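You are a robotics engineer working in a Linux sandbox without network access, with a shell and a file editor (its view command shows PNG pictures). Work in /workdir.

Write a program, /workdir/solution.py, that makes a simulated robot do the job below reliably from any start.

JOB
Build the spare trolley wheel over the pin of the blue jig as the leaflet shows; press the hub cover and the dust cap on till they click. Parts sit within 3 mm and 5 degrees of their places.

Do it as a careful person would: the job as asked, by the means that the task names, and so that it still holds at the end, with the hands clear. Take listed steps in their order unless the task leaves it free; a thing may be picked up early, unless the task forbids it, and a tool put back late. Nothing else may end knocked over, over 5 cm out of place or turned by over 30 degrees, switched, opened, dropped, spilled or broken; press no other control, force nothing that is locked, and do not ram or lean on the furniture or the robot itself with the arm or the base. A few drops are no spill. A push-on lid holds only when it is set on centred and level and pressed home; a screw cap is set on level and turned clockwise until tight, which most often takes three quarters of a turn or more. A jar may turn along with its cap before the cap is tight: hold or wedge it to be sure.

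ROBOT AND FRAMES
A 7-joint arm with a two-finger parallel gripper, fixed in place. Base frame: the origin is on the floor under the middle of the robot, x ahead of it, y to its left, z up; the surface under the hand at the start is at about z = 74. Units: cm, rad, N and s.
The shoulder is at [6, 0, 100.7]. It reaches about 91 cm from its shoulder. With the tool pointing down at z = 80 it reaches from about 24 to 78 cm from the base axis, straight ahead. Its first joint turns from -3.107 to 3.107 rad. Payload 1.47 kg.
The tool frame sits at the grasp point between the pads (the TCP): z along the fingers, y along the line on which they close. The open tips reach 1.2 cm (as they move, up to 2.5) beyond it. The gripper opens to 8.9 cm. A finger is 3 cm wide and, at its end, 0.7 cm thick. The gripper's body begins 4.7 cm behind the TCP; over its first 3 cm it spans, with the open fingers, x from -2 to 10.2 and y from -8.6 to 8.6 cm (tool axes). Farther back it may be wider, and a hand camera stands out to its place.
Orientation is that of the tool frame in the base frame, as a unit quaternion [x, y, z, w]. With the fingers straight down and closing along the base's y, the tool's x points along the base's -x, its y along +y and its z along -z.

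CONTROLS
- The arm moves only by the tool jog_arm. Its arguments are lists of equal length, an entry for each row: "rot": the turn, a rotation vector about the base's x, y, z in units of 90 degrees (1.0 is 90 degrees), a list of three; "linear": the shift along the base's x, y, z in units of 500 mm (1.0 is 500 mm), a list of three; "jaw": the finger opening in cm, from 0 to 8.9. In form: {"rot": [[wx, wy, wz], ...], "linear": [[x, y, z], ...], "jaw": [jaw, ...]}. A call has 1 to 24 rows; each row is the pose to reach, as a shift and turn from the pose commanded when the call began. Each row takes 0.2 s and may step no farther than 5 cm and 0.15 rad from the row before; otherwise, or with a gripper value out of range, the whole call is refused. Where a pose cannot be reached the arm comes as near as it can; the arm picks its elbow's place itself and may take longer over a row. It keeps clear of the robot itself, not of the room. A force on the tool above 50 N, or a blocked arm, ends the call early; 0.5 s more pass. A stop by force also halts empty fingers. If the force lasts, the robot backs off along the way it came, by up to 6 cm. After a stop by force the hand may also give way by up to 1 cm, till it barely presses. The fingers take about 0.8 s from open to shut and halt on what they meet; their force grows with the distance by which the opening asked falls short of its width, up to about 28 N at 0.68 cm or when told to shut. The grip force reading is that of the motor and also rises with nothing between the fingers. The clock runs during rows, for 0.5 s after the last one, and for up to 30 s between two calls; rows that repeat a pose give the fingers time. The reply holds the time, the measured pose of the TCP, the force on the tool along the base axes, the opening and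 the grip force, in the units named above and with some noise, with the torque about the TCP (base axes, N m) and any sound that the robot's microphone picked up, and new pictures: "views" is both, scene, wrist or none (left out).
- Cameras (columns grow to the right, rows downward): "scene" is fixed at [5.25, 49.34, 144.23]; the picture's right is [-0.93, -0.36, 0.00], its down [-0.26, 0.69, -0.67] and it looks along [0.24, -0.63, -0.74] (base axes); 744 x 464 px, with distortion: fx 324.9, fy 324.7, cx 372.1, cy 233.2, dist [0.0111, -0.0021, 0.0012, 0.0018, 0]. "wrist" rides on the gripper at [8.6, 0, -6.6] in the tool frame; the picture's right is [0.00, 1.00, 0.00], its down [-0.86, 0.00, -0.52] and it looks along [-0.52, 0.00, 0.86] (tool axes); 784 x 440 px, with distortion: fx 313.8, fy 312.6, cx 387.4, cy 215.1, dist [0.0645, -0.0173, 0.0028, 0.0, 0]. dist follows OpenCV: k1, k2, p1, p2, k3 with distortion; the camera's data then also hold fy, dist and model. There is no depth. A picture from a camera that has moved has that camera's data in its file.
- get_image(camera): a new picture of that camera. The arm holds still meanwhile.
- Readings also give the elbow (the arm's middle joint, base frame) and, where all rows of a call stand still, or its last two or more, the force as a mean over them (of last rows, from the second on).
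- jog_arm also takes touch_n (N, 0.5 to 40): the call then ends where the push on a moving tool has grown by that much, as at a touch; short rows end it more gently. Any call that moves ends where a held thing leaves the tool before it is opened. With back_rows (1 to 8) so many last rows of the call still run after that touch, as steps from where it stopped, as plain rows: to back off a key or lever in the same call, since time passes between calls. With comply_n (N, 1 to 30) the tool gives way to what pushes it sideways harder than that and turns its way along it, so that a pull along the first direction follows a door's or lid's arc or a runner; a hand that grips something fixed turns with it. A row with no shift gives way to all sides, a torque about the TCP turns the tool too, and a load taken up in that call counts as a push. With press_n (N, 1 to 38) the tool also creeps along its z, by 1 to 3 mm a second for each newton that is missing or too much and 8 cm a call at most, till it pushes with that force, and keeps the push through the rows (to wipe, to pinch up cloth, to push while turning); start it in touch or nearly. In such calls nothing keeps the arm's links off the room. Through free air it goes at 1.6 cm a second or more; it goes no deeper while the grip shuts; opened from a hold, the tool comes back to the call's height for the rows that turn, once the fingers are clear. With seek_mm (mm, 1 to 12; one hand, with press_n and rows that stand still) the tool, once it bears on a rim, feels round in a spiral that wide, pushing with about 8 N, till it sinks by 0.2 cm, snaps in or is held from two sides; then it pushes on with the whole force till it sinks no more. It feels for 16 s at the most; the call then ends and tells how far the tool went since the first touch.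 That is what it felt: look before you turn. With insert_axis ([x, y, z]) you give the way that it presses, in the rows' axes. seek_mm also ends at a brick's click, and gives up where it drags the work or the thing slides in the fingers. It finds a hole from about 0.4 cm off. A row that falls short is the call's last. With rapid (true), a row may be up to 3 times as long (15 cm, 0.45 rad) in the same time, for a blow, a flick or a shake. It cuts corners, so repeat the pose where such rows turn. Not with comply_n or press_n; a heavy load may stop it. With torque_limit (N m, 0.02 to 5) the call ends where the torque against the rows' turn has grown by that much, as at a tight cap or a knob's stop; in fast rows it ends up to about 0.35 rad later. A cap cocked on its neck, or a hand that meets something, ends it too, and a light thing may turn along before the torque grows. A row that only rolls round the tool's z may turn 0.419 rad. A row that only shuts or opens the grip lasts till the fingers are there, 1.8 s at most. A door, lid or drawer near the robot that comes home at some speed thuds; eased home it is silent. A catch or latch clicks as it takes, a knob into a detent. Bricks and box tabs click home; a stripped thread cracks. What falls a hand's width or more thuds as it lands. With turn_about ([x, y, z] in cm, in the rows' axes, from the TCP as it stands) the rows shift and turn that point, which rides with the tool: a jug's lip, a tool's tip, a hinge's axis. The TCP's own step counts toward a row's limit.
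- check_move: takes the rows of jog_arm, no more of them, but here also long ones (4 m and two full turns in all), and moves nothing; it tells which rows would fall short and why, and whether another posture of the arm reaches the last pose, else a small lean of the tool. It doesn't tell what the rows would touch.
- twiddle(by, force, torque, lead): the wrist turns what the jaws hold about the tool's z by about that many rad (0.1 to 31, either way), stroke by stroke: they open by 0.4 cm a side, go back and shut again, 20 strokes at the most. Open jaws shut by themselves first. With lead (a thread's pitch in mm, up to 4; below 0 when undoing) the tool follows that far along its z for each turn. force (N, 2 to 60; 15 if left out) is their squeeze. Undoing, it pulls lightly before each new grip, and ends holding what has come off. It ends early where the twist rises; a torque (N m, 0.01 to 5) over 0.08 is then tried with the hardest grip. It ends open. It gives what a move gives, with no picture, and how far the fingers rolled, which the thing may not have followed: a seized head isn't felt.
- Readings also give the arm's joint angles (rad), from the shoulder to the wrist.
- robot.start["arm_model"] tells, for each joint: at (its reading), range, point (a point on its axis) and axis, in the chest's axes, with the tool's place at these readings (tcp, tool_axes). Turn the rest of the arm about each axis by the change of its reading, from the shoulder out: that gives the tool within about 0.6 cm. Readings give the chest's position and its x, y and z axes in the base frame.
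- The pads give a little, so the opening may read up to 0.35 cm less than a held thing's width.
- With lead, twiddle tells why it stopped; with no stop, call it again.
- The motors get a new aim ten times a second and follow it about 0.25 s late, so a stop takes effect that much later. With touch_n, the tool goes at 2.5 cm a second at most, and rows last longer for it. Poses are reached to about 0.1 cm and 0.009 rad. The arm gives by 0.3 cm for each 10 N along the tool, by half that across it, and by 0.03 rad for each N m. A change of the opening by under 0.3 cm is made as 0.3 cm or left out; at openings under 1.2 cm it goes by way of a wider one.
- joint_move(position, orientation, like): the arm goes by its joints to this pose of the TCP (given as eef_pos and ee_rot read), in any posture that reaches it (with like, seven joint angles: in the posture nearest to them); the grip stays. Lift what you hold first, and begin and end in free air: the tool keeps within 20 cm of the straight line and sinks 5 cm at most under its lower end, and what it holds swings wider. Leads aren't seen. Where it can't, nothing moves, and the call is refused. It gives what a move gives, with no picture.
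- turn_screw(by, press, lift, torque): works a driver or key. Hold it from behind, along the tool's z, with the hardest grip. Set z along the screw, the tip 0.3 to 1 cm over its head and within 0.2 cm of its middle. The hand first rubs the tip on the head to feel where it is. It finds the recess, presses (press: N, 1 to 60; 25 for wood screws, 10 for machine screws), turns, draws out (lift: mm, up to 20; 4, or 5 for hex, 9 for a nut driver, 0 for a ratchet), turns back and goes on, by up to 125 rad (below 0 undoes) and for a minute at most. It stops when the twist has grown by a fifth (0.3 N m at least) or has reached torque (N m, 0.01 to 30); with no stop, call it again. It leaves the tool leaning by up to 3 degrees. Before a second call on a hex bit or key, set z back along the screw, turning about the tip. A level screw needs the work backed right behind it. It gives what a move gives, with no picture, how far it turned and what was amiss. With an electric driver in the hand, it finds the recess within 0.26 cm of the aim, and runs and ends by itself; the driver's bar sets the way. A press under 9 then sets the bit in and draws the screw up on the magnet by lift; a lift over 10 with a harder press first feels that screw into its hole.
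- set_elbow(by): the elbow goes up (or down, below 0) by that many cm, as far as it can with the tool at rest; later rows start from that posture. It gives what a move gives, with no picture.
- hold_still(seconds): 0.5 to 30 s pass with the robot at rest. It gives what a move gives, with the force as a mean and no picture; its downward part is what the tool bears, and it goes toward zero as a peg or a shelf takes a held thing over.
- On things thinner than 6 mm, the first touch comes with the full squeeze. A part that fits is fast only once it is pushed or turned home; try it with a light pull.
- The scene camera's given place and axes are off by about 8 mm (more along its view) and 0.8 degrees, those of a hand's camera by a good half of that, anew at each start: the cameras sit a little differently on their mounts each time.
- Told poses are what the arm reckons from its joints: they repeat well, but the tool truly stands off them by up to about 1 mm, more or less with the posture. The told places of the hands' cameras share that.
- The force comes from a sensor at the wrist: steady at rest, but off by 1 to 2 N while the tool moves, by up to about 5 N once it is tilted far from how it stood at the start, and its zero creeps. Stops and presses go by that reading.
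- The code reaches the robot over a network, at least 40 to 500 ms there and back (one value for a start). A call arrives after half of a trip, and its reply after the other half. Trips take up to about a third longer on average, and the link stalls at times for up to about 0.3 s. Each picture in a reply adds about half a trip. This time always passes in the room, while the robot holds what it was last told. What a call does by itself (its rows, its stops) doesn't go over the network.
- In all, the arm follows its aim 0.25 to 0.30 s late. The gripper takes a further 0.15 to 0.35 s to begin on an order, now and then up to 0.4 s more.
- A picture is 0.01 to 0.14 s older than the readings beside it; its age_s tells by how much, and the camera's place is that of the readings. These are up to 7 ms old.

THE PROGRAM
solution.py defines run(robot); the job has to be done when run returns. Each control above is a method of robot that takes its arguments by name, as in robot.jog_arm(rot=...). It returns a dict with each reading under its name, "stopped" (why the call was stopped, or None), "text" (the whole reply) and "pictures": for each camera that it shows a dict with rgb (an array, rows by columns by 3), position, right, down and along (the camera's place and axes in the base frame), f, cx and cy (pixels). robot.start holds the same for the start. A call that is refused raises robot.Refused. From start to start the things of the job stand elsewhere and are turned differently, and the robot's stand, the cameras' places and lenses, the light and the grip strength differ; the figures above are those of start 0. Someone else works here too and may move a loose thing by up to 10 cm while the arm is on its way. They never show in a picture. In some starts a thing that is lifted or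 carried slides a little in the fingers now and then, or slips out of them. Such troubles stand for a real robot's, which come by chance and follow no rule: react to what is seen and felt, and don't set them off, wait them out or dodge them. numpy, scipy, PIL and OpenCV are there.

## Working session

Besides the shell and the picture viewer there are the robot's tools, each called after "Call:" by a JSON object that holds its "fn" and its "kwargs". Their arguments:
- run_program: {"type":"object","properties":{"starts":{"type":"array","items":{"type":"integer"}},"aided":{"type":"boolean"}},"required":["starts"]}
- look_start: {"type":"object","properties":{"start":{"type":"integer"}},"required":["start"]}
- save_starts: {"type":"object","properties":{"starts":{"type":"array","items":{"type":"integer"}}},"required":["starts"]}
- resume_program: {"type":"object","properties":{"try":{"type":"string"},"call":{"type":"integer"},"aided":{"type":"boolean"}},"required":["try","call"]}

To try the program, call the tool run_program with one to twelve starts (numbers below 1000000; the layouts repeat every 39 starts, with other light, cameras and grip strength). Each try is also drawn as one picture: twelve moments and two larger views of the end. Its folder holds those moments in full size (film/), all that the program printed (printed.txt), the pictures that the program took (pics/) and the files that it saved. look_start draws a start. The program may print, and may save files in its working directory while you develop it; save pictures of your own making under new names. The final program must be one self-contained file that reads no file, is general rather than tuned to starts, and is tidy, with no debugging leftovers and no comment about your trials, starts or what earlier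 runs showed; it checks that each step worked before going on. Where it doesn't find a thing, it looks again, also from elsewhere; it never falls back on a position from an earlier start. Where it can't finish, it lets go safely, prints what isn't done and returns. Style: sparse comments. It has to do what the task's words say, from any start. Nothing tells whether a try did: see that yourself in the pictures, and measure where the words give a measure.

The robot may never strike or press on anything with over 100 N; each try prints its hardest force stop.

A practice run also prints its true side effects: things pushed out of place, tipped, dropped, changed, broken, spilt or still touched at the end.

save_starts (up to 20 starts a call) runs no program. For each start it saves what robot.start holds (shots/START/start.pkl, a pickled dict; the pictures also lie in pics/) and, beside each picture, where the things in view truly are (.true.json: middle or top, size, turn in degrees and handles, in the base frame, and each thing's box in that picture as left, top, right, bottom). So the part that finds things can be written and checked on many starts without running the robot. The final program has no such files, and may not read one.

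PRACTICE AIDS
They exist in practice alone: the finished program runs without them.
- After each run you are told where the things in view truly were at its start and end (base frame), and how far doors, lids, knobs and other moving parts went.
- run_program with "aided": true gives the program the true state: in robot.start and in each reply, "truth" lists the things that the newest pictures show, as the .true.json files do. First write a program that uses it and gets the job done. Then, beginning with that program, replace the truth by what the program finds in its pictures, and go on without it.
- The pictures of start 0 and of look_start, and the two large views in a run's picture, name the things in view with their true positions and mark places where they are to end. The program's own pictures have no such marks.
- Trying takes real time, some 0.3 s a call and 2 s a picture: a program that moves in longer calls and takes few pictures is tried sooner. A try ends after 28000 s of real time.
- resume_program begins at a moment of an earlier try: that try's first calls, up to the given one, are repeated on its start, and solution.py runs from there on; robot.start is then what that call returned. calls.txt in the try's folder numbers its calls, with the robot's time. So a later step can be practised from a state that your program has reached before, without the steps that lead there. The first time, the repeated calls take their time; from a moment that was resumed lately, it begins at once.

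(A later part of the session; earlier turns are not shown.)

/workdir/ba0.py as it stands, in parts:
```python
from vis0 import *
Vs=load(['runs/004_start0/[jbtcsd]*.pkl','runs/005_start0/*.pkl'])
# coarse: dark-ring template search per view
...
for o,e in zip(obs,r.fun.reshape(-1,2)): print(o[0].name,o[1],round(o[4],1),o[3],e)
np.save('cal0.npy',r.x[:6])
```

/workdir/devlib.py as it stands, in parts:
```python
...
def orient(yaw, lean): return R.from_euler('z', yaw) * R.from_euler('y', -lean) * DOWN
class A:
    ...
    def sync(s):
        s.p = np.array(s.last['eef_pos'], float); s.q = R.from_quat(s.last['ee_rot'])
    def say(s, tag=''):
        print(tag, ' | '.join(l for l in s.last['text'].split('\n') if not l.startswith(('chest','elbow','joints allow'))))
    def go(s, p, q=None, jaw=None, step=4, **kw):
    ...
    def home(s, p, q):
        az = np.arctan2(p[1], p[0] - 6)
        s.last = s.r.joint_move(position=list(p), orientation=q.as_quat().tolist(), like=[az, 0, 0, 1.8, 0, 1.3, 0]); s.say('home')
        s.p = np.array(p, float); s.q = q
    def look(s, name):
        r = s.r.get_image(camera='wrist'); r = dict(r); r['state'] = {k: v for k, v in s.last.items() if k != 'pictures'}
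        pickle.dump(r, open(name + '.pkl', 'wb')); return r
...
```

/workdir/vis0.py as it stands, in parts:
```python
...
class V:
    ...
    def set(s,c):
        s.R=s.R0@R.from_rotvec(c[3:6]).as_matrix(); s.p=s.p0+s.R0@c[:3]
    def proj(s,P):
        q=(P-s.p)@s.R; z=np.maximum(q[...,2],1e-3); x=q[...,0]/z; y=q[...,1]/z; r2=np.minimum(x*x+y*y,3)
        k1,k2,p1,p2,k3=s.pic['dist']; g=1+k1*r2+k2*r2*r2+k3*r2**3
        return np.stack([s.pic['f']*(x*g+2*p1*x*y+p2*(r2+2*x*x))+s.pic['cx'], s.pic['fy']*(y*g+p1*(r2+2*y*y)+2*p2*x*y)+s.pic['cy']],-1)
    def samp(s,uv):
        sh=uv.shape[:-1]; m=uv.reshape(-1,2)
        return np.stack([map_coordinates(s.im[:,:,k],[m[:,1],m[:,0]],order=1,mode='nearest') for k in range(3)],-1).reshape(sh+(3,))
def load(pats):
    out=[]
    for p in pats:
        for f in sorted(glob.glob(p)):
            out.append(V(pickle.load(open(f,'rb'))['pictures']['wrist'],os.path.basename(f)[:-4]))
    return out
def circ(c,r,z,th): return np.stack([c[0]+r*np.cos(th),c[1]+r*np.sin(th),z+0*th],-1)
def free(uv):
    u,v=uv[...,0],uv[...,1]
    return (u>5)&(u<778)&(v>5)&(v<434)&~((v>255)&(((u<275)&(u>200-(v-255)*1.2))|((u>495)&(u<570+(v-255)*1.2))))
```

```bash
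cd /workdir; sed -i "s/^# coarse.*/if os.path.exists('cal0.npy'): [v.set(np.load('cal0.npy')) for v in Vs]/" ba0.py; python3 ba0.py; cat > ev.py <<'EOF'
from vis0 import *
Vs=load(['runs/004_start0/[jbtcsd]*.pkl','runs/005_start0/*.pkl'])
cal=np.load('cal0.npy'); [v.set(cal) for v in Vs]
P=dict(jig=([60.5,20.5],5,8.5),bear=([58.75,31.65],2.2,1.6),tyre=([45.8,29.7],7,3.2),cover=([45.6,12.8],5.6,3.4),tube=([42.4,3.2],1.6,3.2),cap=([67.5,10.7],3.2,2),sleeve=([76.4,20.3],1.5,7),dish=([74.7,33.7],5.6,3.6))
th=np.linspace(0,2*np.pi,90,endpoint=False)
def ev(v,c,rs,zs):
    g=v.g
    rr,zz,tt=np.meshgrid(rs,zs,th,indexing='xy')
    X=np.stack([c[0]+rr*np.cos(tt),c[1]+rr*np.sin(tt),74+zz],-1); uv=v.proj(X)
    t=np.roll(uv,-1,2)-np.roll(uv,1,2); n=np.stack([t[...,1],-t[...,0]],-1); n/=np.linalg.norm(n,axis=-1,keepdims=True)+1e-9
    m=uv.astype(np.float32).reshape(len(zs)*len(rs),len(th),2)
    gx=cv2.remap(g[0],m,None,cv2.INTER_LINEAR).reshape(uv.shape[:-1]); gy=cv2.remap(g[1],m,None,cv2.INTER_LINEAR).reshape(uv.shape[:-1])
    a=np.abs(gx*n[...,0]+gy*n[...,1])-2*np.abs(gx*n[...,1]-gy*n[...,0])
    return (np.sqrt(np.maximum(a,0))*free(uv)).mean(-1)
out=[]
from scipy.optimize import minimize
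for n,(c,rm,zm) in P.items():
    vs=[v for v in Vs if v.name.startswith(n)]
    for v in vs:
        L=np.log(v.im.mean(-1)+10); v.g=(cv2.Sobel(L,-1,1,0),cv2.Sobel(L,-1,0,1))
    E=0; cs=[]
    rs=np.arange(.1,rm,.04); zs=np.arange(-.2,zm,.1)
    c=np.array(c,float)
    for st in (.2,.08,.03):
        G=[c+st*np.array([i,j]) for i in(-1,0,1) for j in(-1,0,1)]
        sc=[np.sort(sum(ev(v,g,rs[::2],zs) for v in vs).ravel())[-15:].sum() for g in G]; c=G[np.argmax(sc)]
    print(n,c)
    rs=np.arange(0,rm,.025); zs=np.arange(-.2,zm,.025)
    E=sum(np.vstack([ev(v,c,rs,zz) for zz in np.array_split(zs,8)]) for v in vs); E=(E/E.max())**2
    im=cv2.applyColorMap((255*E).astype(np.uint8),cv2.COLORMAP_INFERNO); im=cv2.resize(im,None,fx=3,fy=3,interpolation=cv2.INTER_CUBIC)[::-1].copy()
    H=im.shape[0]
    for r in np.arange(0,rm,.5): cv2.line(im,(int(r*120)+1,0),(int(r*120)+1,H),(90,90,90)); cv2.putText(im,f'{r:g}',(int(r*120)+3,H-4),0,.4,(255,255,255))
    for z in np.arange(0,zm,.5): y=int(H-2-(z+.2)*120); cv2.line(im,(0,y),(2000,y),(90,90,90)); cv2.putText(im,f'{z:g}',(2,y-2),0,.4,(255,255,255))
    cv2.putText(im,n,(40,15),0,.6,(0,255,0)); out.append(im)
    from scipy.ndimage import maximum_filter
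    pk=np.argwhere((E==maximum_filter(E,7))&(E>.2)); print('  ',[(round(float(rs[j]),2),round(float(zs[i]),2),round(float(E[i,j]),2)) for i,j in pk])
W=np.zeros((1500,1750,3),np.uint8)
for im,(y,x) in zip(out,[(0,0),(1060,0),(0,820),(420,820),(1060,280),(1300,480),(0,620),(870,1000)]):
    h,w=min(im.shape[0],1500-y),min(im.shape[1],1750-x); W[y:y+h,x:x+w]=im[-h:,:w] if 0 else im[:h,:w]
cv2.imwrite('tmp/b.png',W)
EOF
time python3 ev.py
```

```text
[ 0.009  0.457  0.456 -0.004  0.009  0.004 58.788 31.676 64.788 29.084 74.989] 0.03457076973361597
bear0 0 15.4 [0.902 1.302] [0.024 0.005]
bear0 1 16.9 [0.901 1.305] [0.032 0.024]
bear1 0 17.4 [0.898 1.295] [ 0.026 -0.057]
bear1 1 17.5 [0.897 1.297] [ 0.059 -0.068]
jig0 0 23.4 [0.904 1.307] [ 0.026 -0.038]
jig0 1 22.9 [0.906 1.306] [ 0.016 -0.022]
jig1 0 24.5 [0.903 1.301] [-0.016 -0.092]
jig1 1 22.5 [0.904 1.301] [-0.013 -0.081]
tyre0 0 23.1 [0.903 1.31 ] [0.024 0.029]
tyre1 0 21.3 [0.902 1.304] [ 0.023 -0.002]
bear2 0 16.6 [0.902 1.303] [0.006 0.02 ]
bear2 1 18.2 [0.9   1.305] [0.008 0.023]
bear3 0 17.6 [0.897 1.298] [-0.034  0.01 ]
bear4 0 17.6 [0.902 1.304] [0.003 0.052]
bear5 0 23.6 [0.89 1.31] [-0.019  0.029]
bear6 0 23.3 [0.899 1.3  ] [-0.025 -0.007]
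bear6 1 25.5 [0.896 1.303] [-0.015 -0.014]
dish2 1 19.7 [0.906 1.306] [-0.084  0.011]
jig2 0 22.0 [0.903 1.306] [-0.003  0.027]
jig2 1 21.6 [0.9   1.308] [-0.016  0.03 ]
jig4 0 25.5 [0.904 1.304] [0.016 0.047]
jig5 1 21.7 [0.898 1.303] [-0.034 -0.018]
sleeve4 1 25.5 [0.909 1.313] [0.004 0.056]
tyre3 0 22.8 [0.894 1.304] [-0.005 -0.014]
tyre6 0 22.4 [0.902 1.313] [0.005 0.04 ]
jig [60.58 20.81]
   [(3.73, -0.08, 0.43), (3.58, 0.2, 0.58), (3.33, 0.45, 0.34), (3.78, 0.45, 0.67), (0.18, 0.82, 0.21), (3.7, 1.0, 1.0), (0.53, 1.02, 0.32), (0.23, 1.22, 0.29), (3.53, 1.25, 0.74), (0.48, 1.35, 0.29)]
bear [58.8  31.68]
   [(0.98, 0.2, 0.23), (1.35, 0.3, 0.28), (1.53, 0.75, 0.37), (0.68, 0.87, 0.58), (0.93, 0.97, 0.97), (1.3, 0.97, 1.0), (1.48, 1.25, 0.23)]
tyre [45.85 29.78]
   [(4.58, 0.07, 0.89), (6.05, 2.15, 0.88), (4.55, 2.3, 1.0), (4.7, 2.45, 0.4)]
cover [45.68 12.8 ]
   [(1.85, 0.55, 0.23), (1.7, 1.07, 0.36), (1.88, 1.3, 0.39), (2.05, 1.32, 0.33), (4.95, 1.47, 1.0), (0.98, 1.55, 0.42), (1.65, 1.57, 0.55), (2.2, 1.57, 0.42), (2.25, 1.92, 0.33), (1.58, 1.95, 0.36), (2.12, 2.4, 0.42), (1.62, 2.47, 0.99)]
tube [42.51  3.25]
   [(0.62, 2.5, 1.0), (0.9, 2.52, 0.37)]
cap [67.62 10.65]
   [(0.65, 1.32, 1.0)]
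sleeve [76.48 20.3 ]
   [(0.43, 6.27, 1.0)]
dish [74.79 33.67]
   [(4.67, 0.1, 0.23), (4.25, 0.15, 0.3), (5.05, 0.2, 0.22), (5.0, 0.42, 0.23), (4.4, 0.45, 0.28), (4.95, 0.72, 0.26), (4.05, 0.9, 0.44), (4.9, 0.9, 0.25), (4.8, 1.25, 0.29), (4.28, 1.37, 0.4), (4.73, 1.4, 0.28), (3.88, 1.47, 0.2), (4.4, 1.7, 0.32), (4.08, 2.05, 1.0), (4.28, 2.17, 0.24), (1.98, 2.9, 0.29), (0.95, 3.05, 1.0), (1.85, 3.07, 0.27)]
real	0m41.790s
user	0m37.419s
sys	0m5.985s
```

View /workdir/tmp/b.png

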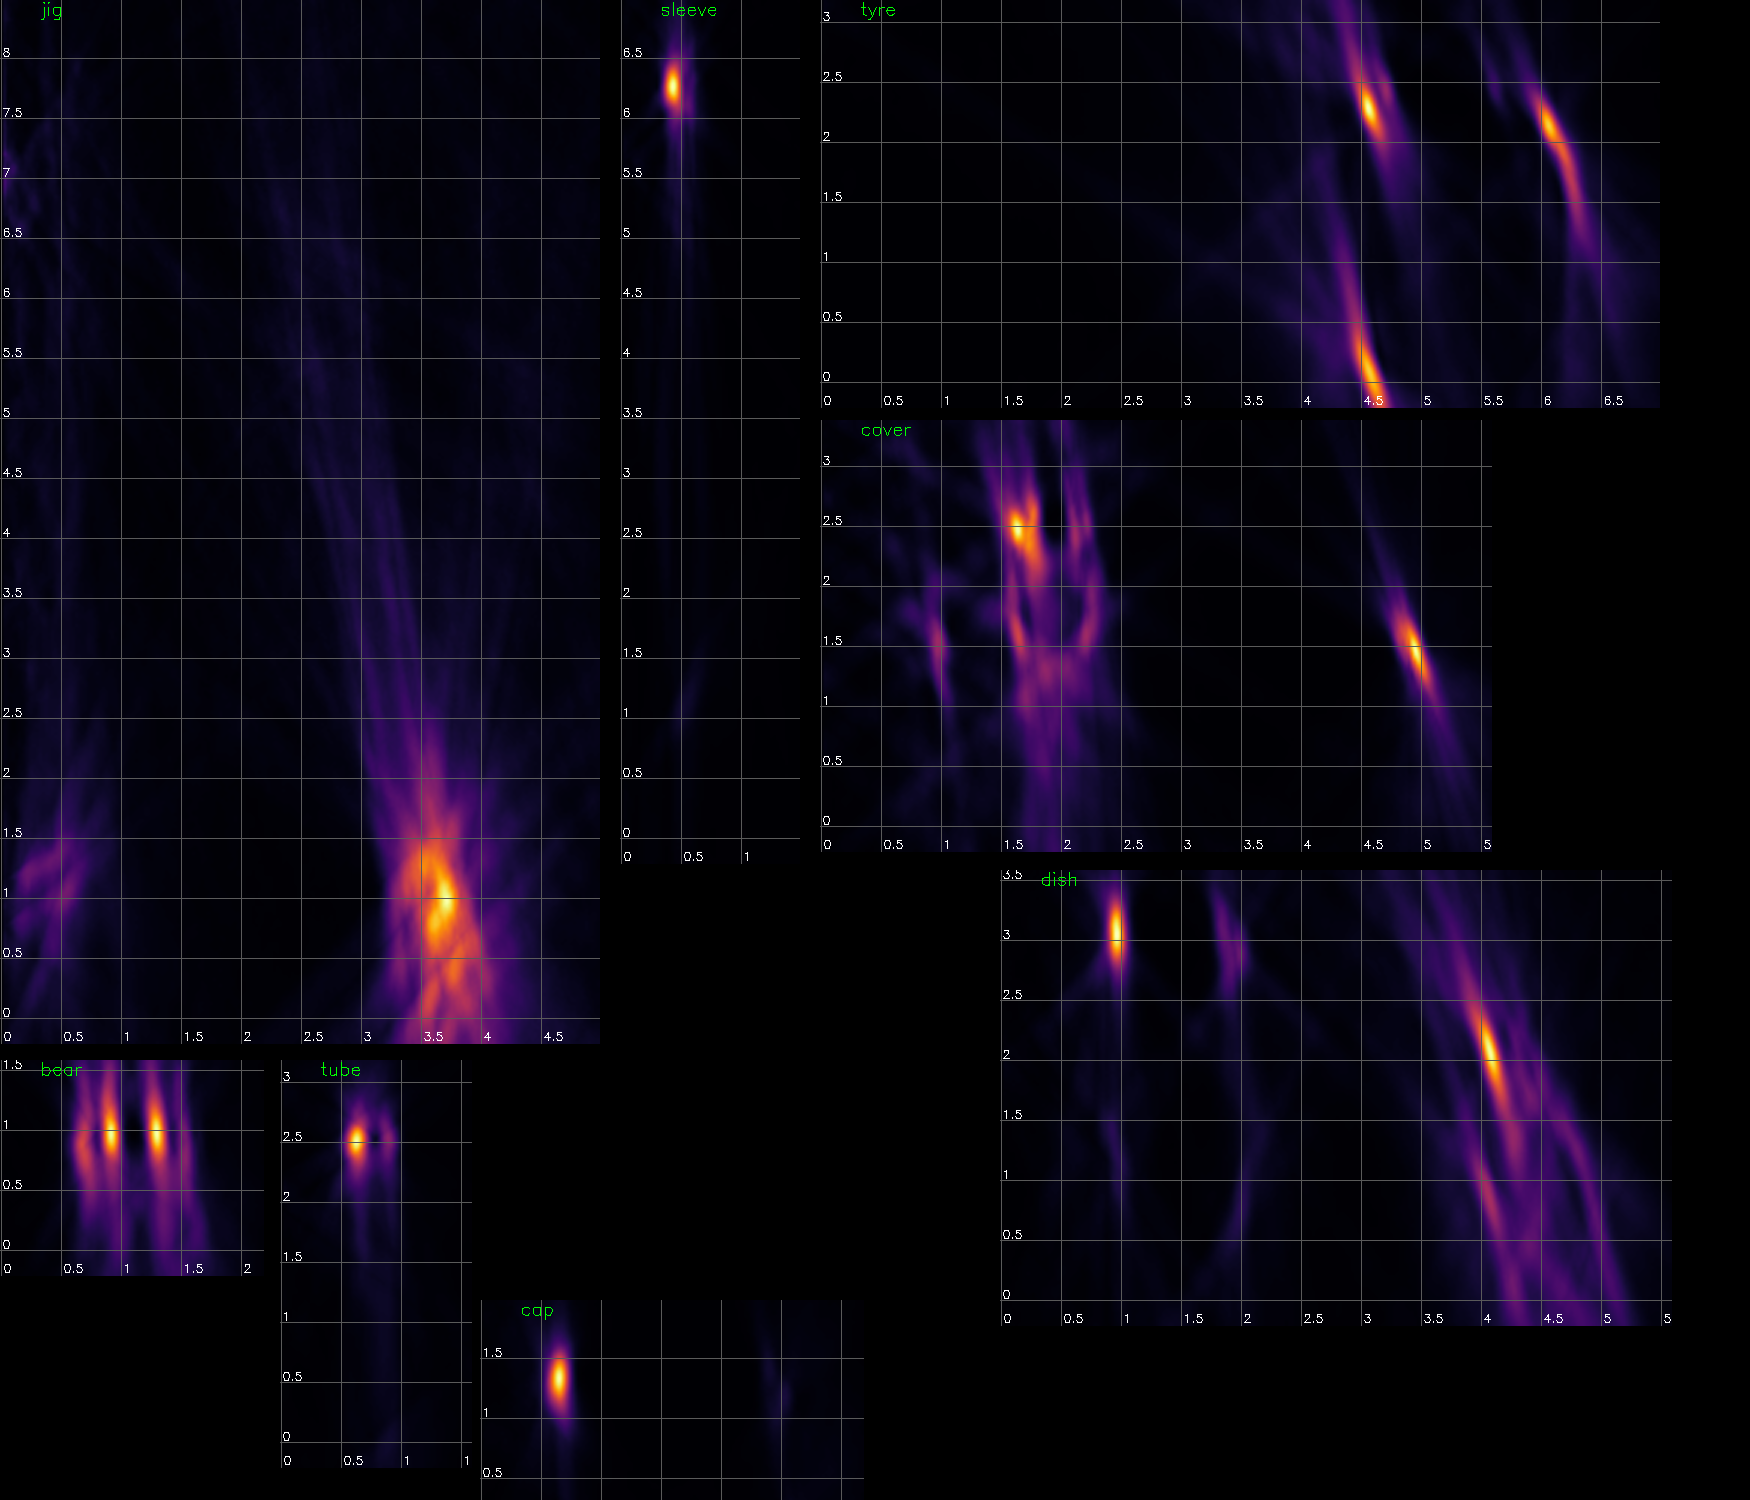

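```bash
cd /workdir; cat > prof.py <<'EOF'
from vis0 import *
import sys
Vs=load(['runs/004_start0/[jbtcsd]*.pkl','runs/005_start0/*.pkl'])
cal=np.load('cal0.npy'); [v.set(cal) for v in Vs]
M=dict(
jig=([60.3,20.5],[(0,0),(3.6,0),(3.6,1.1),(3.52,1.18),(.4,1.18),(.4,6.6),(.15,7.4),(0,7.4)]),
bear=([58.79,31.68],[(.7,0),(1.55,0),(1.6,.06),(1.6,.94),(1.54,1),(1.3,1),(.9,1),(.72,1),(.63,.91),(.63,.09)]),
tyre=([45.85,29.78],[(4.7,0),(5.6,0),(6.08,.35),(6.25,1.25),(6.08,2.15),(5.6,2.5),(4.7,2.5),(4.55,2.35),(4.55,.15)]),
cover=([45.68,12.8],[(3.8,0),(4.05,0),(4.05,1.3),(4.95,1.3),(4.95,1.47),(4.87,1.55),(2.2,1.55),(2.2,2.47),(2.1,2.57),(1.75,2.57),(1.63,2.45),(1.63,1.55),(.97,1.55),(.97,1.3),(3.8,1.3)]),
tube=([42.51,3.25],[(.7,0),(.9,0),(.9,2.5),(.85,2.56),(.7,2.56),(.64,2.5),(.64,.06)]),
cap=([67.62,10.65],[(2.3,0),(2.55,0),(2.55,1.2),(2.43,1.32),(.65,1.32),(.65,1.1),(2.3,1.1)]),
sleeve=([76.48,20.3],[(.43,1.2),(.6,1.2),(.6,6.25),(.55,6.3),(.43,6.3)]),
dish=([74.79,33.67],[(1.63,0),(4.95,0),(4.95,.25),(4.5,.25),(4.5,1.9),(4.3,2.1),(4.08,2.1),(4.08,.3),(2,.3),(2,2.9),(1.88,3.03),(.96,3.03),(.96,1),(1.63,1)]))
def inside(pr,r,z):
    m=np.zeros((500,400),np.uint8); cv2.fillPoly(m,[np.round((np.array(pr)+[0,.5])*50*16).astype(np.int32)],1,shift=4); m=cv2.erode(m,np.ones((3,3)))
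    return m[np.clip(np.round((z+.5)*50).astype(int),0,499),np.clip(np.round(r*50).astype(int),0,399)]>0
def visible(pr,X,cam):
    d=cam-X; d/=np.linalg.norm(d,axis=-1,keepdims=True); t=np.r_[np.arange(.04,1,.04),np.arange(1,9,.1)]
    Q=X[:,None]+d[:,None]*t[:,None]
    return ~inside(pr,np.hypot(Q[...,0],Q[...,1]),Q[...,2]).any(1)
if __name__=='__main__':
  rows=[]
  for n in sys.argv[1:]:
    c,pr=M[n]; tiles=[]
    for v in Vs:
        if not v.name in [n+k for k in ('0','3','5')]: continue
        o=np.r_[c,74]; th=np.linspace(0,2*np.pi,60,endpoint=False)
        X=np.vstack([circ((0,0),r,z,th) for r,z in pr if r>0]); X=X[visible(pr,X,v.p-o)]
        uv=v.proj(X+o); m=(uv.min(0)+uv.max(0))/2; h=np.ptp(uv,axis=0).max()*.58; k=520/2/h
        A=np.array([[k,0,260-k*m[0]],[0,k,260-k*m[1]]])
        im=cv2.warpAffine((255*(v.pic['rgb'][:,:,::-1]/255.)**.6).astype(np.uint8),A,(520,520),flags=cv2.INTER_CUBIC)
        for p in uv@A[:,:2].T+A[:,2]: cv2.circle(im,(int(p[0]*4),int(p[1]*4)),4,(0,255,0),-1,cv2.LINE_AA,2)
        tiles.append(im)
    rows.append(np.hstack(tiles))
  cv2.imwrite('tmp/b.png',np.vstack(rows))
EOF
python3 prof.py jig cover dish
```

```text
(no output)
```

View /workdir/tmp/b.png

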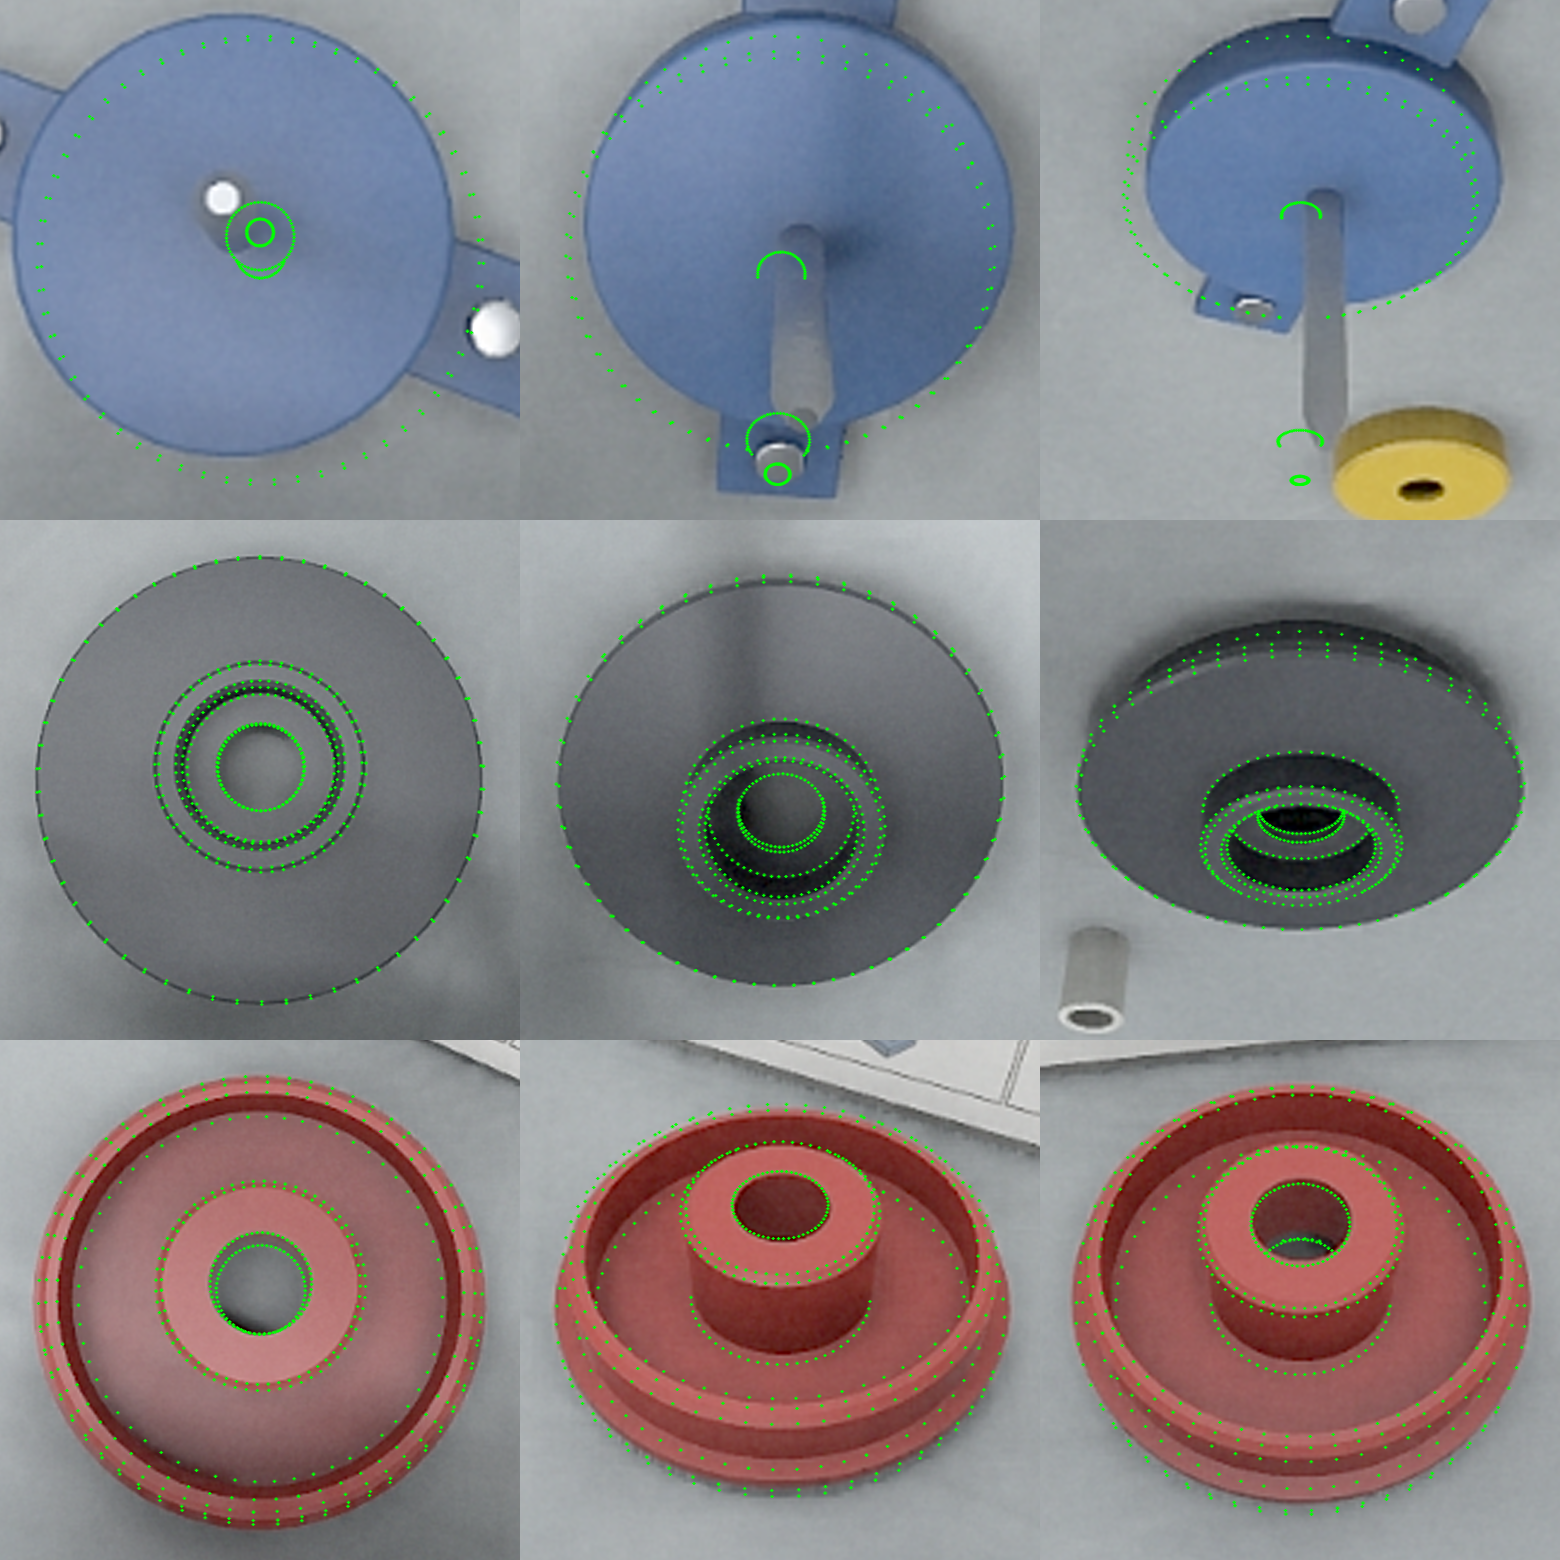

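```bash
cd /workdir; cat > pfit.py <<'EOF'
from prof import *
M['jig']=([60.58,21.0],[(0,0),(3.6,0),(3.6,1.1),(3.52,1.2),(.4,1.2),(.4,6.4),(.17,7.2),(0,7.2)])
M['dish']=([74.79,33.67],[(1.63,0),(2.2,0),(2.2,.45),(4.95,.45),(4.95,.7),(4.5,.7),(4.5,1.8),(4.3,2.0),(4.1,2.0),(4.1,.7),(2,.7),(2,2.9),(1.88,3.0),(.96,3.0),(.96,1),(1.63,1)])
def edge(v,uv,n,w):
    t=np.c_[-n[:,1],n[:,0]]; s=np.arange(-w-1,w+1.01,.25)
    I=np.mean([v.samp(uv[:,None]+n[:,None]*s[:,None]+t[:,None]*k) for k in (-1,0,1)],0)
    G=np.linalg.norm(I[:,4:]-I[:,:-4],axis=-1); s=s[2:-2]
    pk=(G[:,1:-1]>G[:,:-2])&(G[:,1:-1]>=G[:,2:]); k=(G[:,1:-1]*pk*np.exp(-.5*(s[1:-1]/w)**2)).argmax(1)+1; i=np.arange(len(k))
    a,b,c=G[i,k-1],G[i,k],G[i,k+1]
    return s[k]+.25*np.clip(.5*(a-c)/(a-2*b+c-1e-9),-.5,.5), b*pk[i,k-1]
rows=[]
for name in sys.argv[1:]:
    c,pr=M[name]; pr=np.array(pr,float); vs=[v for v in Vs if v.name.startswith(name)]; nv=len(vs); m=len(pr)
    x0=np.r_[c,pr.ravel(),np.zeros(3*nv)]; x=x0.copy(); th=np.linspace(0,2*np.pi,120,endpoint=False)
    def pts(x,i,j,t): 
        P=x[2:2+2*m].reshape(-1,2); return np.c_[P[j,0]*np.cos(t),P[j,0]*np.sin(t),P[j,1]]+np.r_[x[:2],74]+x[2+2*m+3*i:][:3]
    for it,w in enumerate((4,3,2,2,1.5,1.5,1.2,1.2)):
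        O=[]; P=x[2:2+2*m].reshape(-1,2)
        for i,v in enumerate(vs):
            j=np.repeat(np.arange(m),len(th)); t=np.tile(th,m); X=pts(x,i,j,t); o=np.r_[x[:2],74]+x[2+2*m+3*i:][:3]
            uv=v.proj(X); ok=visible(P,X-o,v.p-o)&free(uv)&(pr[j,0]>0); j,t,uv=j[ok],t[ok],uv[ok]
            d=v.proj(pts(x,i,j,t+.01))-uv; n=np.c_[d[:,1],-d[:,0]]; n/=np.linalg.norm(n,axis=1,keepdims=True)
            s,g=edge(v,uv,n,w); ok=g>3
            # an edge belongs to the nearest model circle only
            from scipy.spatial import cKDTree
            tt=np.linspace(0,2*np.pi,900); jj=np.repeat(np.arange(m),len(tt)); XX=pts(x,i,jj,np.tile(tt,m)); vv=visible(P,XX-o,v.p-o)
            if it>1: ok&=jj[vv][cKDTree(v.proj(XX[vv])).query(uv+n*s[:,None])[1]]==j
            O.append((j[ok],t[ok],(uv+n*s[:,None])[ok],n[ok],np.sqrt(np.minimum(g[ok],20)/20)))
        def res(x): return np.concatenate([((v.proj(pts(x,i,j,t))-q)*n).sum(1)*g for i,(v,(j,t,q,n,g)) in enumerate(zip(vs,O))]+[(x-x0)[2:2+2*m]*(100 if it<2 else 3),x[2+2*m:]*15])
        for _ in range(3):
            r=res(x); J=np.array([(res(x+1e-4*e)-r)/1e-4 for e in np.eye(len(x))]).T; W=1/(1+(r/(.2*w))**2); W[-(len(x)-2):]=1
            x=x-np.linalg.solve(J.T@(J*W[:,None]),J.T@(W*r))
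    P=x[2:2+2*m].reshape(-1,2); cnt=np.bincount(np.concatenate([o[0] for o in O]),minlength=m)
    print(name,x[:2],'med res',np.median(np.abs(r)),'view off',np.abs(x[2+2*m:]).max()); print('  ',[(round(float(a),3),round(float(b),3),int(k)) for (a,b),k in zip(P,cnt)])
    tiles=[]
    for i,v in enumerate(vs):
        if not v.name in [name+k for k in ('0','3','5')]: continue
        j=np.repeat(np.arange(m),40); t=np.tile(th[::3],m); X=pts(x,i,j,t); o=np.r_[x[:2],74]; X=X[visible(P,X-o,v.p-o)]
        uv=v.proj(X); mm=(uv.min(0)+uv.max(0))/2; h=np.ptp(uv,axis=0).max()*.58; k=480/2/h
        A=np.array([[k,0,240-k*mm[0]],[0,k,240-k*mm[1]]])
        im=cv2.warpAffine((255*(v.pic['rgb'][:,:,::-1]/255.)**.6).astype(np.uint8),A,(480,480),flags=cv2.INTER_CUBIC)
        for p in uv@A[:,:2].T+A[:,2]: cv2.circle(im,(int(p[0]*4),int(p[1]*4)),4,(0,255,0),-1,cv2.LINE_AA,2)
        tiles.append(im)
    rows.append(np.hstack(tiles))
cv2.imwrite('tmp/b.png',np.vstack(rows[:3]))
EOF
time python3 pfit.py jig dish tyre cover cap bear tube sleeve
```

```text
jig [60.556 21.031] med res 0.15947097737094731 view off 0.07055692883472968
   [(0.0, 0.0, 0), (3.575, -0.042, 211), (3.578, 1.123, 628), (3.486, 1.089, 462), (0.405, 1.191, 467), (0.409, 6.214, 513), (0.178, 6.951, 765), (0.0, 7.2, 0)]
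dish [74.797 33.654] med res 0.07818389713525474 view off 0.09617435952212204
   [(1.669, 0.027, 6), (2.2, 0.0, 0), (2.2, 0.45, 0), (4.954, 0.425, 133), (4.942, 0.726, 467), (4.497, 0.739, 142), (4.496, 1.847, 483), (4.315, 2.035, 546), (4.087, 2.032, 718), (4.089, 0.743, 490), (1.993, 0.733, 211), (1.996, 2.883, 665), (1.847, 3.046, 565), (0.968, 3.04, 704), (0.969, 1.168, 245), (1.63, 1.0, 0)]
tyre [45.863 29.773] med res 0.09192320587851137 view off 0.06371110435122458
   [(4.659, -0.021, 73), (5.6, 0.0, 0), (6.082, 0.303, 73), (6.268, 1.424, 282), (6.051, 2.151, 728), (5.6, 2.456, 673), (4.696, 2.46, 745), (4.555, 2.303, 807), (4.557, 0.102, 532)]
cover [45.692 12.777] med res 0.0872201914456633 view off 0.04842956889591819
   [(3.8, 0.0, 0), (3.969, 0.086, 9), (4.05, 1.3, 0), (4.918, 1.155, 96), (4.941, 1.474, 587), (4.853, 1.592, 359), (2.192, 1.579, 246), (2.198, 2.519, 646), (2.093, 2.6, 591), (1.759, 2.617, 684), (1.637, 2.497, 667), (1.638, 1.593, 449), (0.971, 1.573, 485), (1.005, 1.229, 240), (3.8, 1.3, 0)]
cap [67.619 10.646] med res 0.08155876816902184 view off 0.07887844142077054
   [(2.3, 0.0, 0), (2.521, 0.087, 212), (2.537, 1.204, 529), (2.524, 1.244, 310), (0.661, 1.366, 739), (0.686, 1.179, 110), (2.3, 1.1, 0)]
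bear [58.795 31.675] med res 0.08674113538600631 view off 0.07450142881983102
   [(0.637, 0.026, 90), (1.561, -0.01, 55), (1.601, 0.075, 252), (1.548, 0.824, 235), (1.515, 0.98, 639), (1.303, 0.988, 839), (0.901, 0.988, 826), (0.707, 1.0, 629), (0.649, 0.863, 275), (0.583, 0.284, 255)]
tube [42.503  3.243] med res 0.10002325115880206 view off 0.05362159990098036
   [(0.7, 0.0, 0), (0.896, 0.017, 315), (0.891, 2.503, 591), (0.846, 2.573, 281), (0.641, 2.53, 373), (0.634, 2.494, 459), (0.603, 0.201, 150)]
sleeve [76.485 20.275] med res 0.11544598089733484 view off 0.06489341486791532
   [(0.426, 1.424, 88), (0.598, 1.255, 342), (0.464, 6.245, 239), (0.49, 6.368, 301), (0.432, 6.244, 349)]
real	0m22.894s
user	0m30.715s
sys	0m1.929s
```

View /workdir/tmp/b.png

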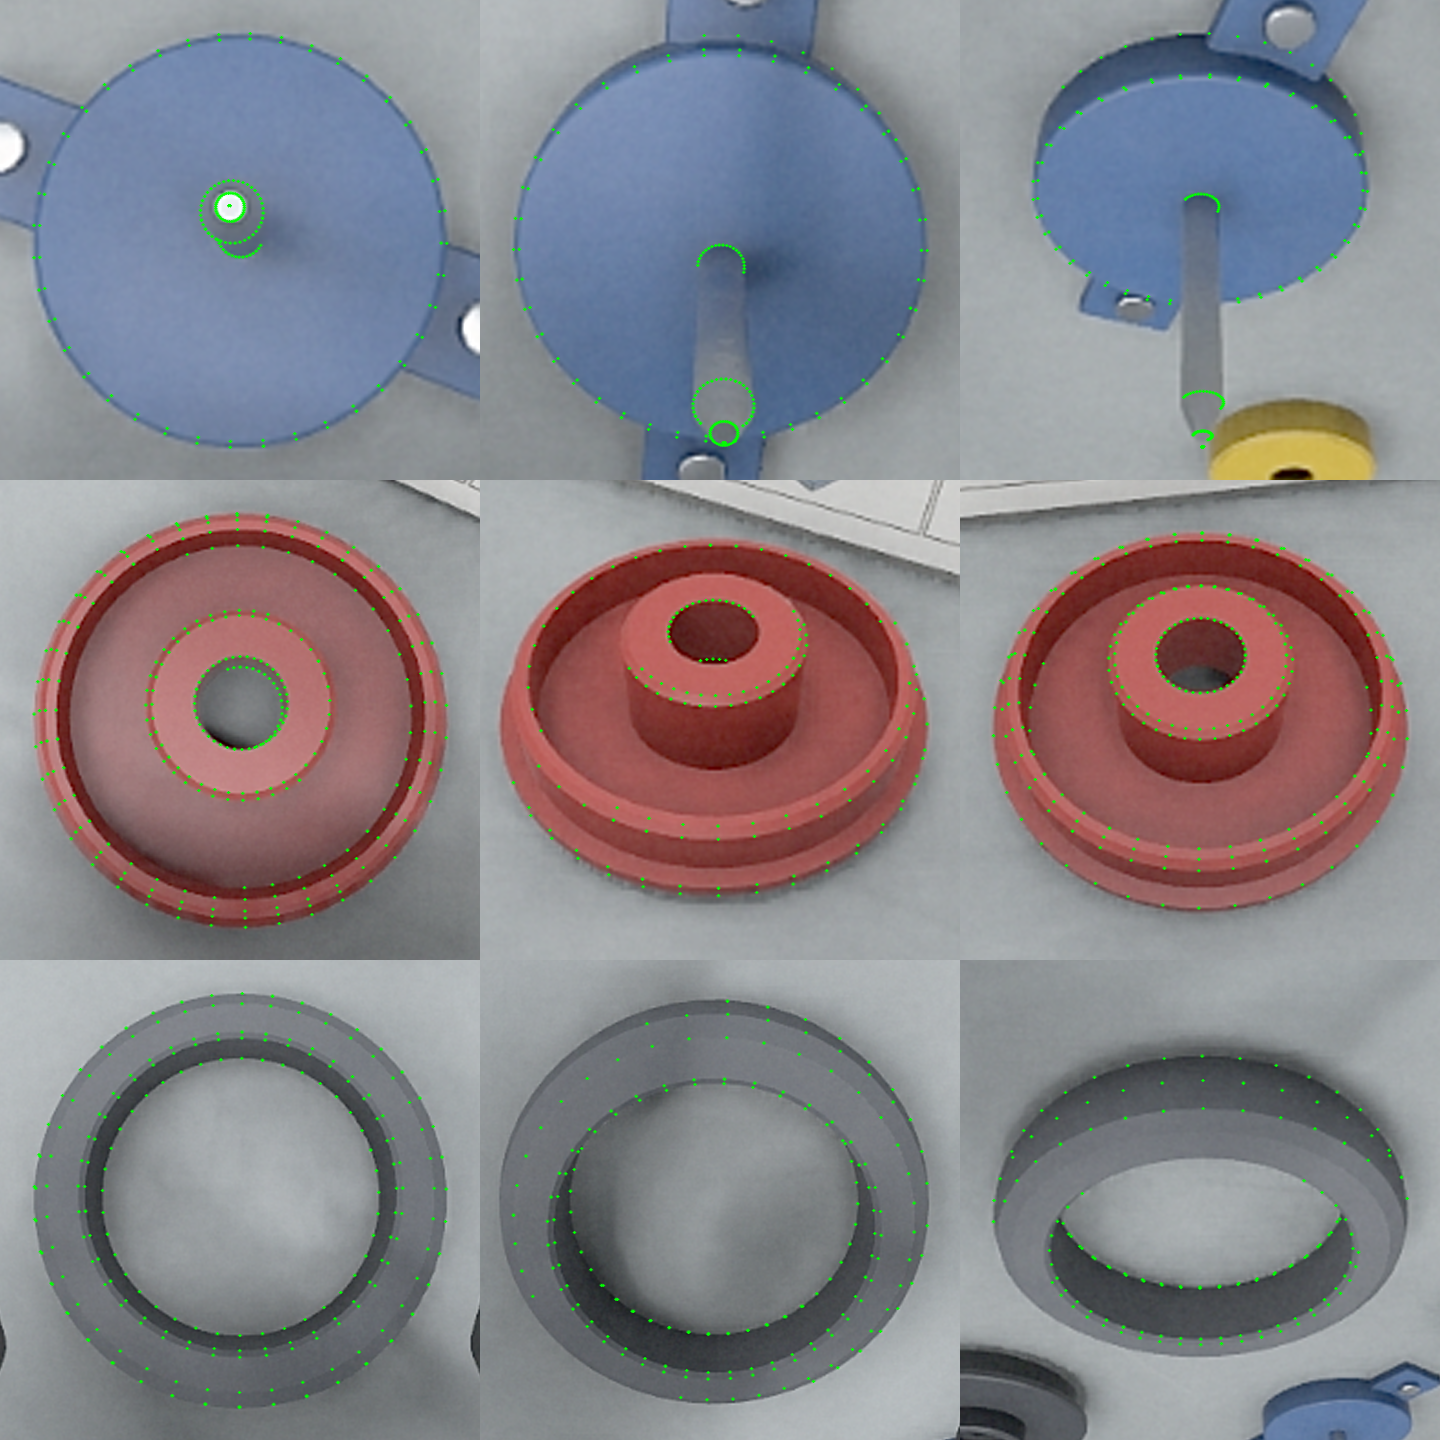

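```bash
cd /workdir; cat >> devlib.py <<'EOF'
def tip(w): return 1.2+np.sqrt(5.5**2-(3.5465-(8.9-w)/2)**2)-4.204
def brief(s, tag=''):
    L=s.last; skip=('chest','elbow','joints allow','joint angles','ee_rot','time')
    print(tag, ' | '.join(l for l in L['text'].split('\n') if not l.startswith(skip)))
A.say=brief
def jaw(s,w,n=1):
    s.jaw=w; s.last=s.r.jog_arm(rot=[[0,0,0]]*n,linear=[[0,0,0]]*n,jaw=[w]*n); s.say('jaw')
A.grip=jaw
def truth(r,names): print('   TRUTH',[(t['name'],t['centre'],t['tilt'],t['foot_top_z']) for t in r['truth'] if t['name'] in names])
EOF
cat > solution.py <<'EOF'
import sys; sys.path.insert(0,'/workdir')
from devlib import *
J=np.array([60.56,21.03,75.2])
def run(robot):
    a = A(robot); azj=np.arctan2(J[1],J[0]-6)
    a.home([45, 15, 105], orient(0.3, 0.3))
    # name, base, width, tip height over base, lean, seat, radial offset
    S=[('axle sleeve',[76.485,20.275,75.2],1.2,3.2,.2,0),
       ('ball bearing',[58.795,31.675,74],3.2,.2,0,0),
       ('spacer tube',[42.503,3.243,74],1.8,.8,0,1.0),
       ('hub dish',[74.797,33.654,74],4.0,1.6,.3,0),
       ('wheel tyre',[45.863,29.773,74],1.7,1.35,0,.7),
       ('hub cover',[45.692,12.777,74],4.4,1.7,0,2.0),
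       ('ball bearing',[64.788,29.084,74],3.2,.35,0,3.56),
       ('dust cap',[67.619,10.646,74],5.1,.3,0,3.56)]
    for i,(n,p,w,h,lean,seat) in enumerate(S):
        print('=====',n)
        p=np.array(p,float); az=np.arctan2(p[1],p[0]-6); q=orient(az,lean); qj=orient(azj,lean)
        def tcp(base,q): return base+[0,0,h]-q.apply([0,5.4 if 'tyre' in n else 0,tip(w)])
        g=tcp(p,q)
        a.go([g[0],g[1],90],q,jaw=w+1.6); a.go(g+[0,0,4]); a.look(f'{i}a')
        a.go(g,step=1,touch_n=5); a.grip(0,2); a.look(f'{i}b')
        a.go(g+[0,0,2],step=.7); a.go(g+[0,0,8.5]); truth(a.look(f'{i}c'),[n])
        t=tcp(J+[0,0,6.3],qj); a.go(t+[0,0,1],qj); a.go(t); truth(a.look(f'{i}d'),[n])
        z=6.3
        while z>seat-.3:
            z=max(z-1,seat-.3); a.go(tcp(J+[0,0,z],qj),step=.25,touch_n=6)
            if a.last['stopped']: break
        print('   base z',a.last['eef_pos'][2]-tcp(J,qj)[2]); truth(a.look(f'{i}e'),[n])
        a.grip(w+1.2,2)
        if 'cover' in n or 'cap' in n:
            a.go(a.p+[0,0,3]); a.grip(5.6 if 'cover' in n else 2.4,2); truth(a.look(f'{i}g'),[n])
            a.go(a.p+[0,0,-4],step=.25,touch_n=4)
            for f in (10,20,30,38):
                a.last=robot.jog_arm(rot=[[0,0,0]]*8,linear=[[0,0,0]]*8,jaw=[a.jaw]*8,press_n=f); a.say(f'press{f}')
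            a.sync()
        a.go([a.p[0],a.p[1],88]); truth(a.look(f'{i}f'),[s[0] for s in S[:i+1]])
    a.go(a.p+[0,0,10])
EOF
```

```text
(no output)
```

Call:
{"fn": "run_program", "kwargs": {"starts": [0], "aided": true}}

```text
start 0: the program ran to its end; ended at 217 s after 172 calls; force stops 0; side effects: none; picture: runs/006_start0/film.png
truly, at the start (base frame, cm): axle sleeve middle [76.4, 20.3, 77.7], turned -87.0 degrees; ball bearing middle [58.7, 31.6, 74.5], turned -143.0 degrees; spacer tube middle [42.4, 3.2, 75.3], turned 119.0 degrees; hub dish middle [74.7, 33.7, 75.5], turned -94.0 degrees; wheel tyre middle [45.8, 29.7, 75.2], turned 98.0 degrees; ball bearing middle [64.7, 29.1, 74.5], turned -161.0 degrees; hub cover middle [45.6, 12.8, 75.3], turned -167.0 degrees; dust cap middle [67.5, 10.7, 74.6], turned 67.0 degrees; ink carton middle [36.0, -10.6, 74.9], turned -86.0 degrees; cable carton middle [49.5, -10.8, 74.8], turned -93.0 degrees; flat brown box left side middle [42.8, -18.8, 74.1], turned to 0.0 degrees (shut 90.0, open 0.0); flat brown box left front ear middle [33.6, -18.8, 74.1], turned to -0.0 degrees (shut 90.0, open 0.0); flat brown box left back ear middle [52.0, -18.8, 74.1], turned to 0.0 degrees (shut 90.0, open 0.0); flat brown box middle [42.8, -31.0, 74.1], turned -90.0 degrees; flat brown box left lid wing middle [61.0, -19.9, 74.1], turned to 0.0 degrees (shut 90.0, open 0.0); flat brown box front wall middle [33.7, -31.0, 74.1], turned to -0.0 degrees (shut 90.0, open 0.0)
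truly, at the end (base frame, cm): axle sleeve middle [60.5, 21.0, 77.8], turned -83.0 degrees; spacer tube middle [68.5, 22.1, 74.9], turned -172.0 degrees; hub dish middle [76.1, 30.7, 75.5], turned -94.0 degrees; wheel tyre middle [44.7, 31.1, 75.2], turned 94.0 degrees; ball bearing middle [65.6, 29.9, 74.5], turned -113.0 degrees; hub cover middle [60.6, 21.1, 76.3], turned -165.0 degrees; dust cap middle [60.6, 21.1, 77.3], turned 78.0 degrees; peg block middle [76.4, 20.3, 75.3], turned -87.0 degrees; wheel leaflet middle [91.4, 21.0, 87.3], turned -90.0 degrees; retaining ring middle [60.2, 53.0, 74.6], turned 90.0 degrees; thumb nut middle [67.2, 53.2, 74.8], turned 90.0 degrees; retaining ring middle [53.0, 53.3, 74.6], turned 90.0 degrees; cable carton middle [49.5, -10.8, 74.8], turned -93.0 degrees; thumb nut middle [74.0, 52.8, 74.8], turned 90.0 degrees; retaining ring middle [59.8, 60.3, 74.6], turned 90.0 degrees; ink carton middle [36.0, -10.6, 74.9], turned -86.0 degrees
truly, parts that move: flat brown box left side turns from 90 (shut) to 0 (open) degrees: 0 at the start, 0 to 0 on the way, 0 at the end; flat brown box left front ear turns from 90 (shut) to 0 (open) degrees: -0 at the start, -0 to -0 on the way, -0 at the end; flat brown box left back ear turns from 90 (shut) to 0 (open) degrees: 0 at the start, 0 to 0 on the way, 0 at the end; flat brown box left lid wing turns from 90 (shut) to 0 (open) degrees: 0 at the start, 0 to 0 on the way, 0 at the end; flat brown box front wall turns from 90 (shut) to 0 (open) degrees: -0 at the start, -0 to -0 on the way, -0 at the end; flat brown box lid flap turns from 90 (shut) to 0 (open) degrees: 0 at the start, 0 to 0 on the way, 0 at the end
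_force: [0.2, 0.1, -0.2] | wrist_torque: [-0.02, 0.03, 0.0] | width: 5.0 | grip_force: 28.2
   base z 3.2962349757253833
   TRUTH [('dust cap', [60.5, 21.0, 79.1], 0, [78.5, 79.7])]
jaw eef_pos: [60.61, 21.02, 81.04] | wrist_force: [0.2, 0.0, 0.1] | mean force: [0.18, 0.02, 0.05] | wrist_torque: [0.0, 0.03, 0.0] | width: 6.24 | grip_force: 0.0
 eef_pos: [60.54, 20.97, 83.94] | wrist_force: [-0.6, 0.0, 0.0] | wrist_torque: [-0.01, -0.07, 0.0] | width: 6.24 | grip_force: 0.0
jaw eef_pos: [60.6, 21.01, 84.03] | wrist_force: [-0.1, -0.1, 0.2] | mean force: [-0.08, -0.04, 0.2] | wrist_torque: [0.01, -0.02, 0.0] | width: 2.36 | grip_force: 0.1
   TRUTH [('dust cap', [60.5, 21.1, 78.1], 0, [77.4, 78.7])]
 eef_pos: [60.59, 20.99, 81.17] | wrist_force: [0.3, 0.0, 0.4] | wrist_torque: [-0.01, 0.06, 0.01] | width: 2.36 | grip_force: 0.2 | stopped in row 13: the force on the tool changed by as much as was asked; the commanded pose now lies on the row's line, as far along as the tool got
press10 eef_pos: [60.73, 21.03, 81.12] | wrist_force: [-1.9, -0.9, 10.0] | mean force: [-2.06, -0.95, 9.11] | wrist_torque: [-0.05, 0.16, 0.0] | width: 2.36 | grip_force: 0.0
press20 eef_pos: [60.74, 21.03, 81.01] | wrist_force: [-7.9, -2.9, 18.6] | mean force: [-7.69, -3.04, 18.46] | wrist_torque: [-0.11, 0.28, 0.01] | width: 2.4 | grip_force: 1.2
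press30 eef_pos: [60.75, 21.05, 80.8] | wrist_force: [-12.3, -4.8, 30.2] | mean force: [-12.5, -4.72, 28.1] | wrist_torque: [-0.14, 0.44, 0.0] | width: 2.48 | grip_force: 3.9 | heard: snap
press38 eef_pos: [60.81, 21.06, 80.4] | wrist_force: [-18.3, -7.5, 41.0] | mean force: [-16.24, -6.74, 36.49] | wrist_torque: [-0.36, 0.6, 0.01] | width: 2.2 | grip_force: 4.2
 eef_pos: [60.51, 20.97, 85.29] | wrist_force: [0.4, 0.4, -0.6] | wrist_torque: [-0.08, 0.06, 0.01] | width: 2.44 | grip_force: 0.4 | stopped in row 2: the held thing left the tool; the commanded pose is now the measured one
   TRUTH [('axle sleeve', [60.5, 21.0, 77.8], 0, [75.2, 80.3]), ('ball bearing', [60.5, 21.0, 75.7], 0, [75.2, 76.2]), ('spacer tube', [68.5, 22.1, 74.9], 90, [74.0, 75.8]), ('hub dish', [76.1, 30.7, 75.5], 0, [74.0, 77.0]), ('wheel tyre', [44.7, 31.1, 75.2], 0, [74.0, 76.5]), ('ball bearing', [65.6, 29.9, 74.5], 0, [74.0, 75.0]), ('hub cover', [60.6, 21.1, 76.3], 0, [75.0, 77.6]), ('dust cap', [60.6, 21.1, 77.3], 0, [76.7, 78.0])]
 eef_pos: [60.46, 20.96, 95.27] | wrist_force: [-0.1, -0.1, -0.6] | wrist_torque: [0.02, -0.01, 0.0] | width: 2.44 | grip_force: 0.1
```

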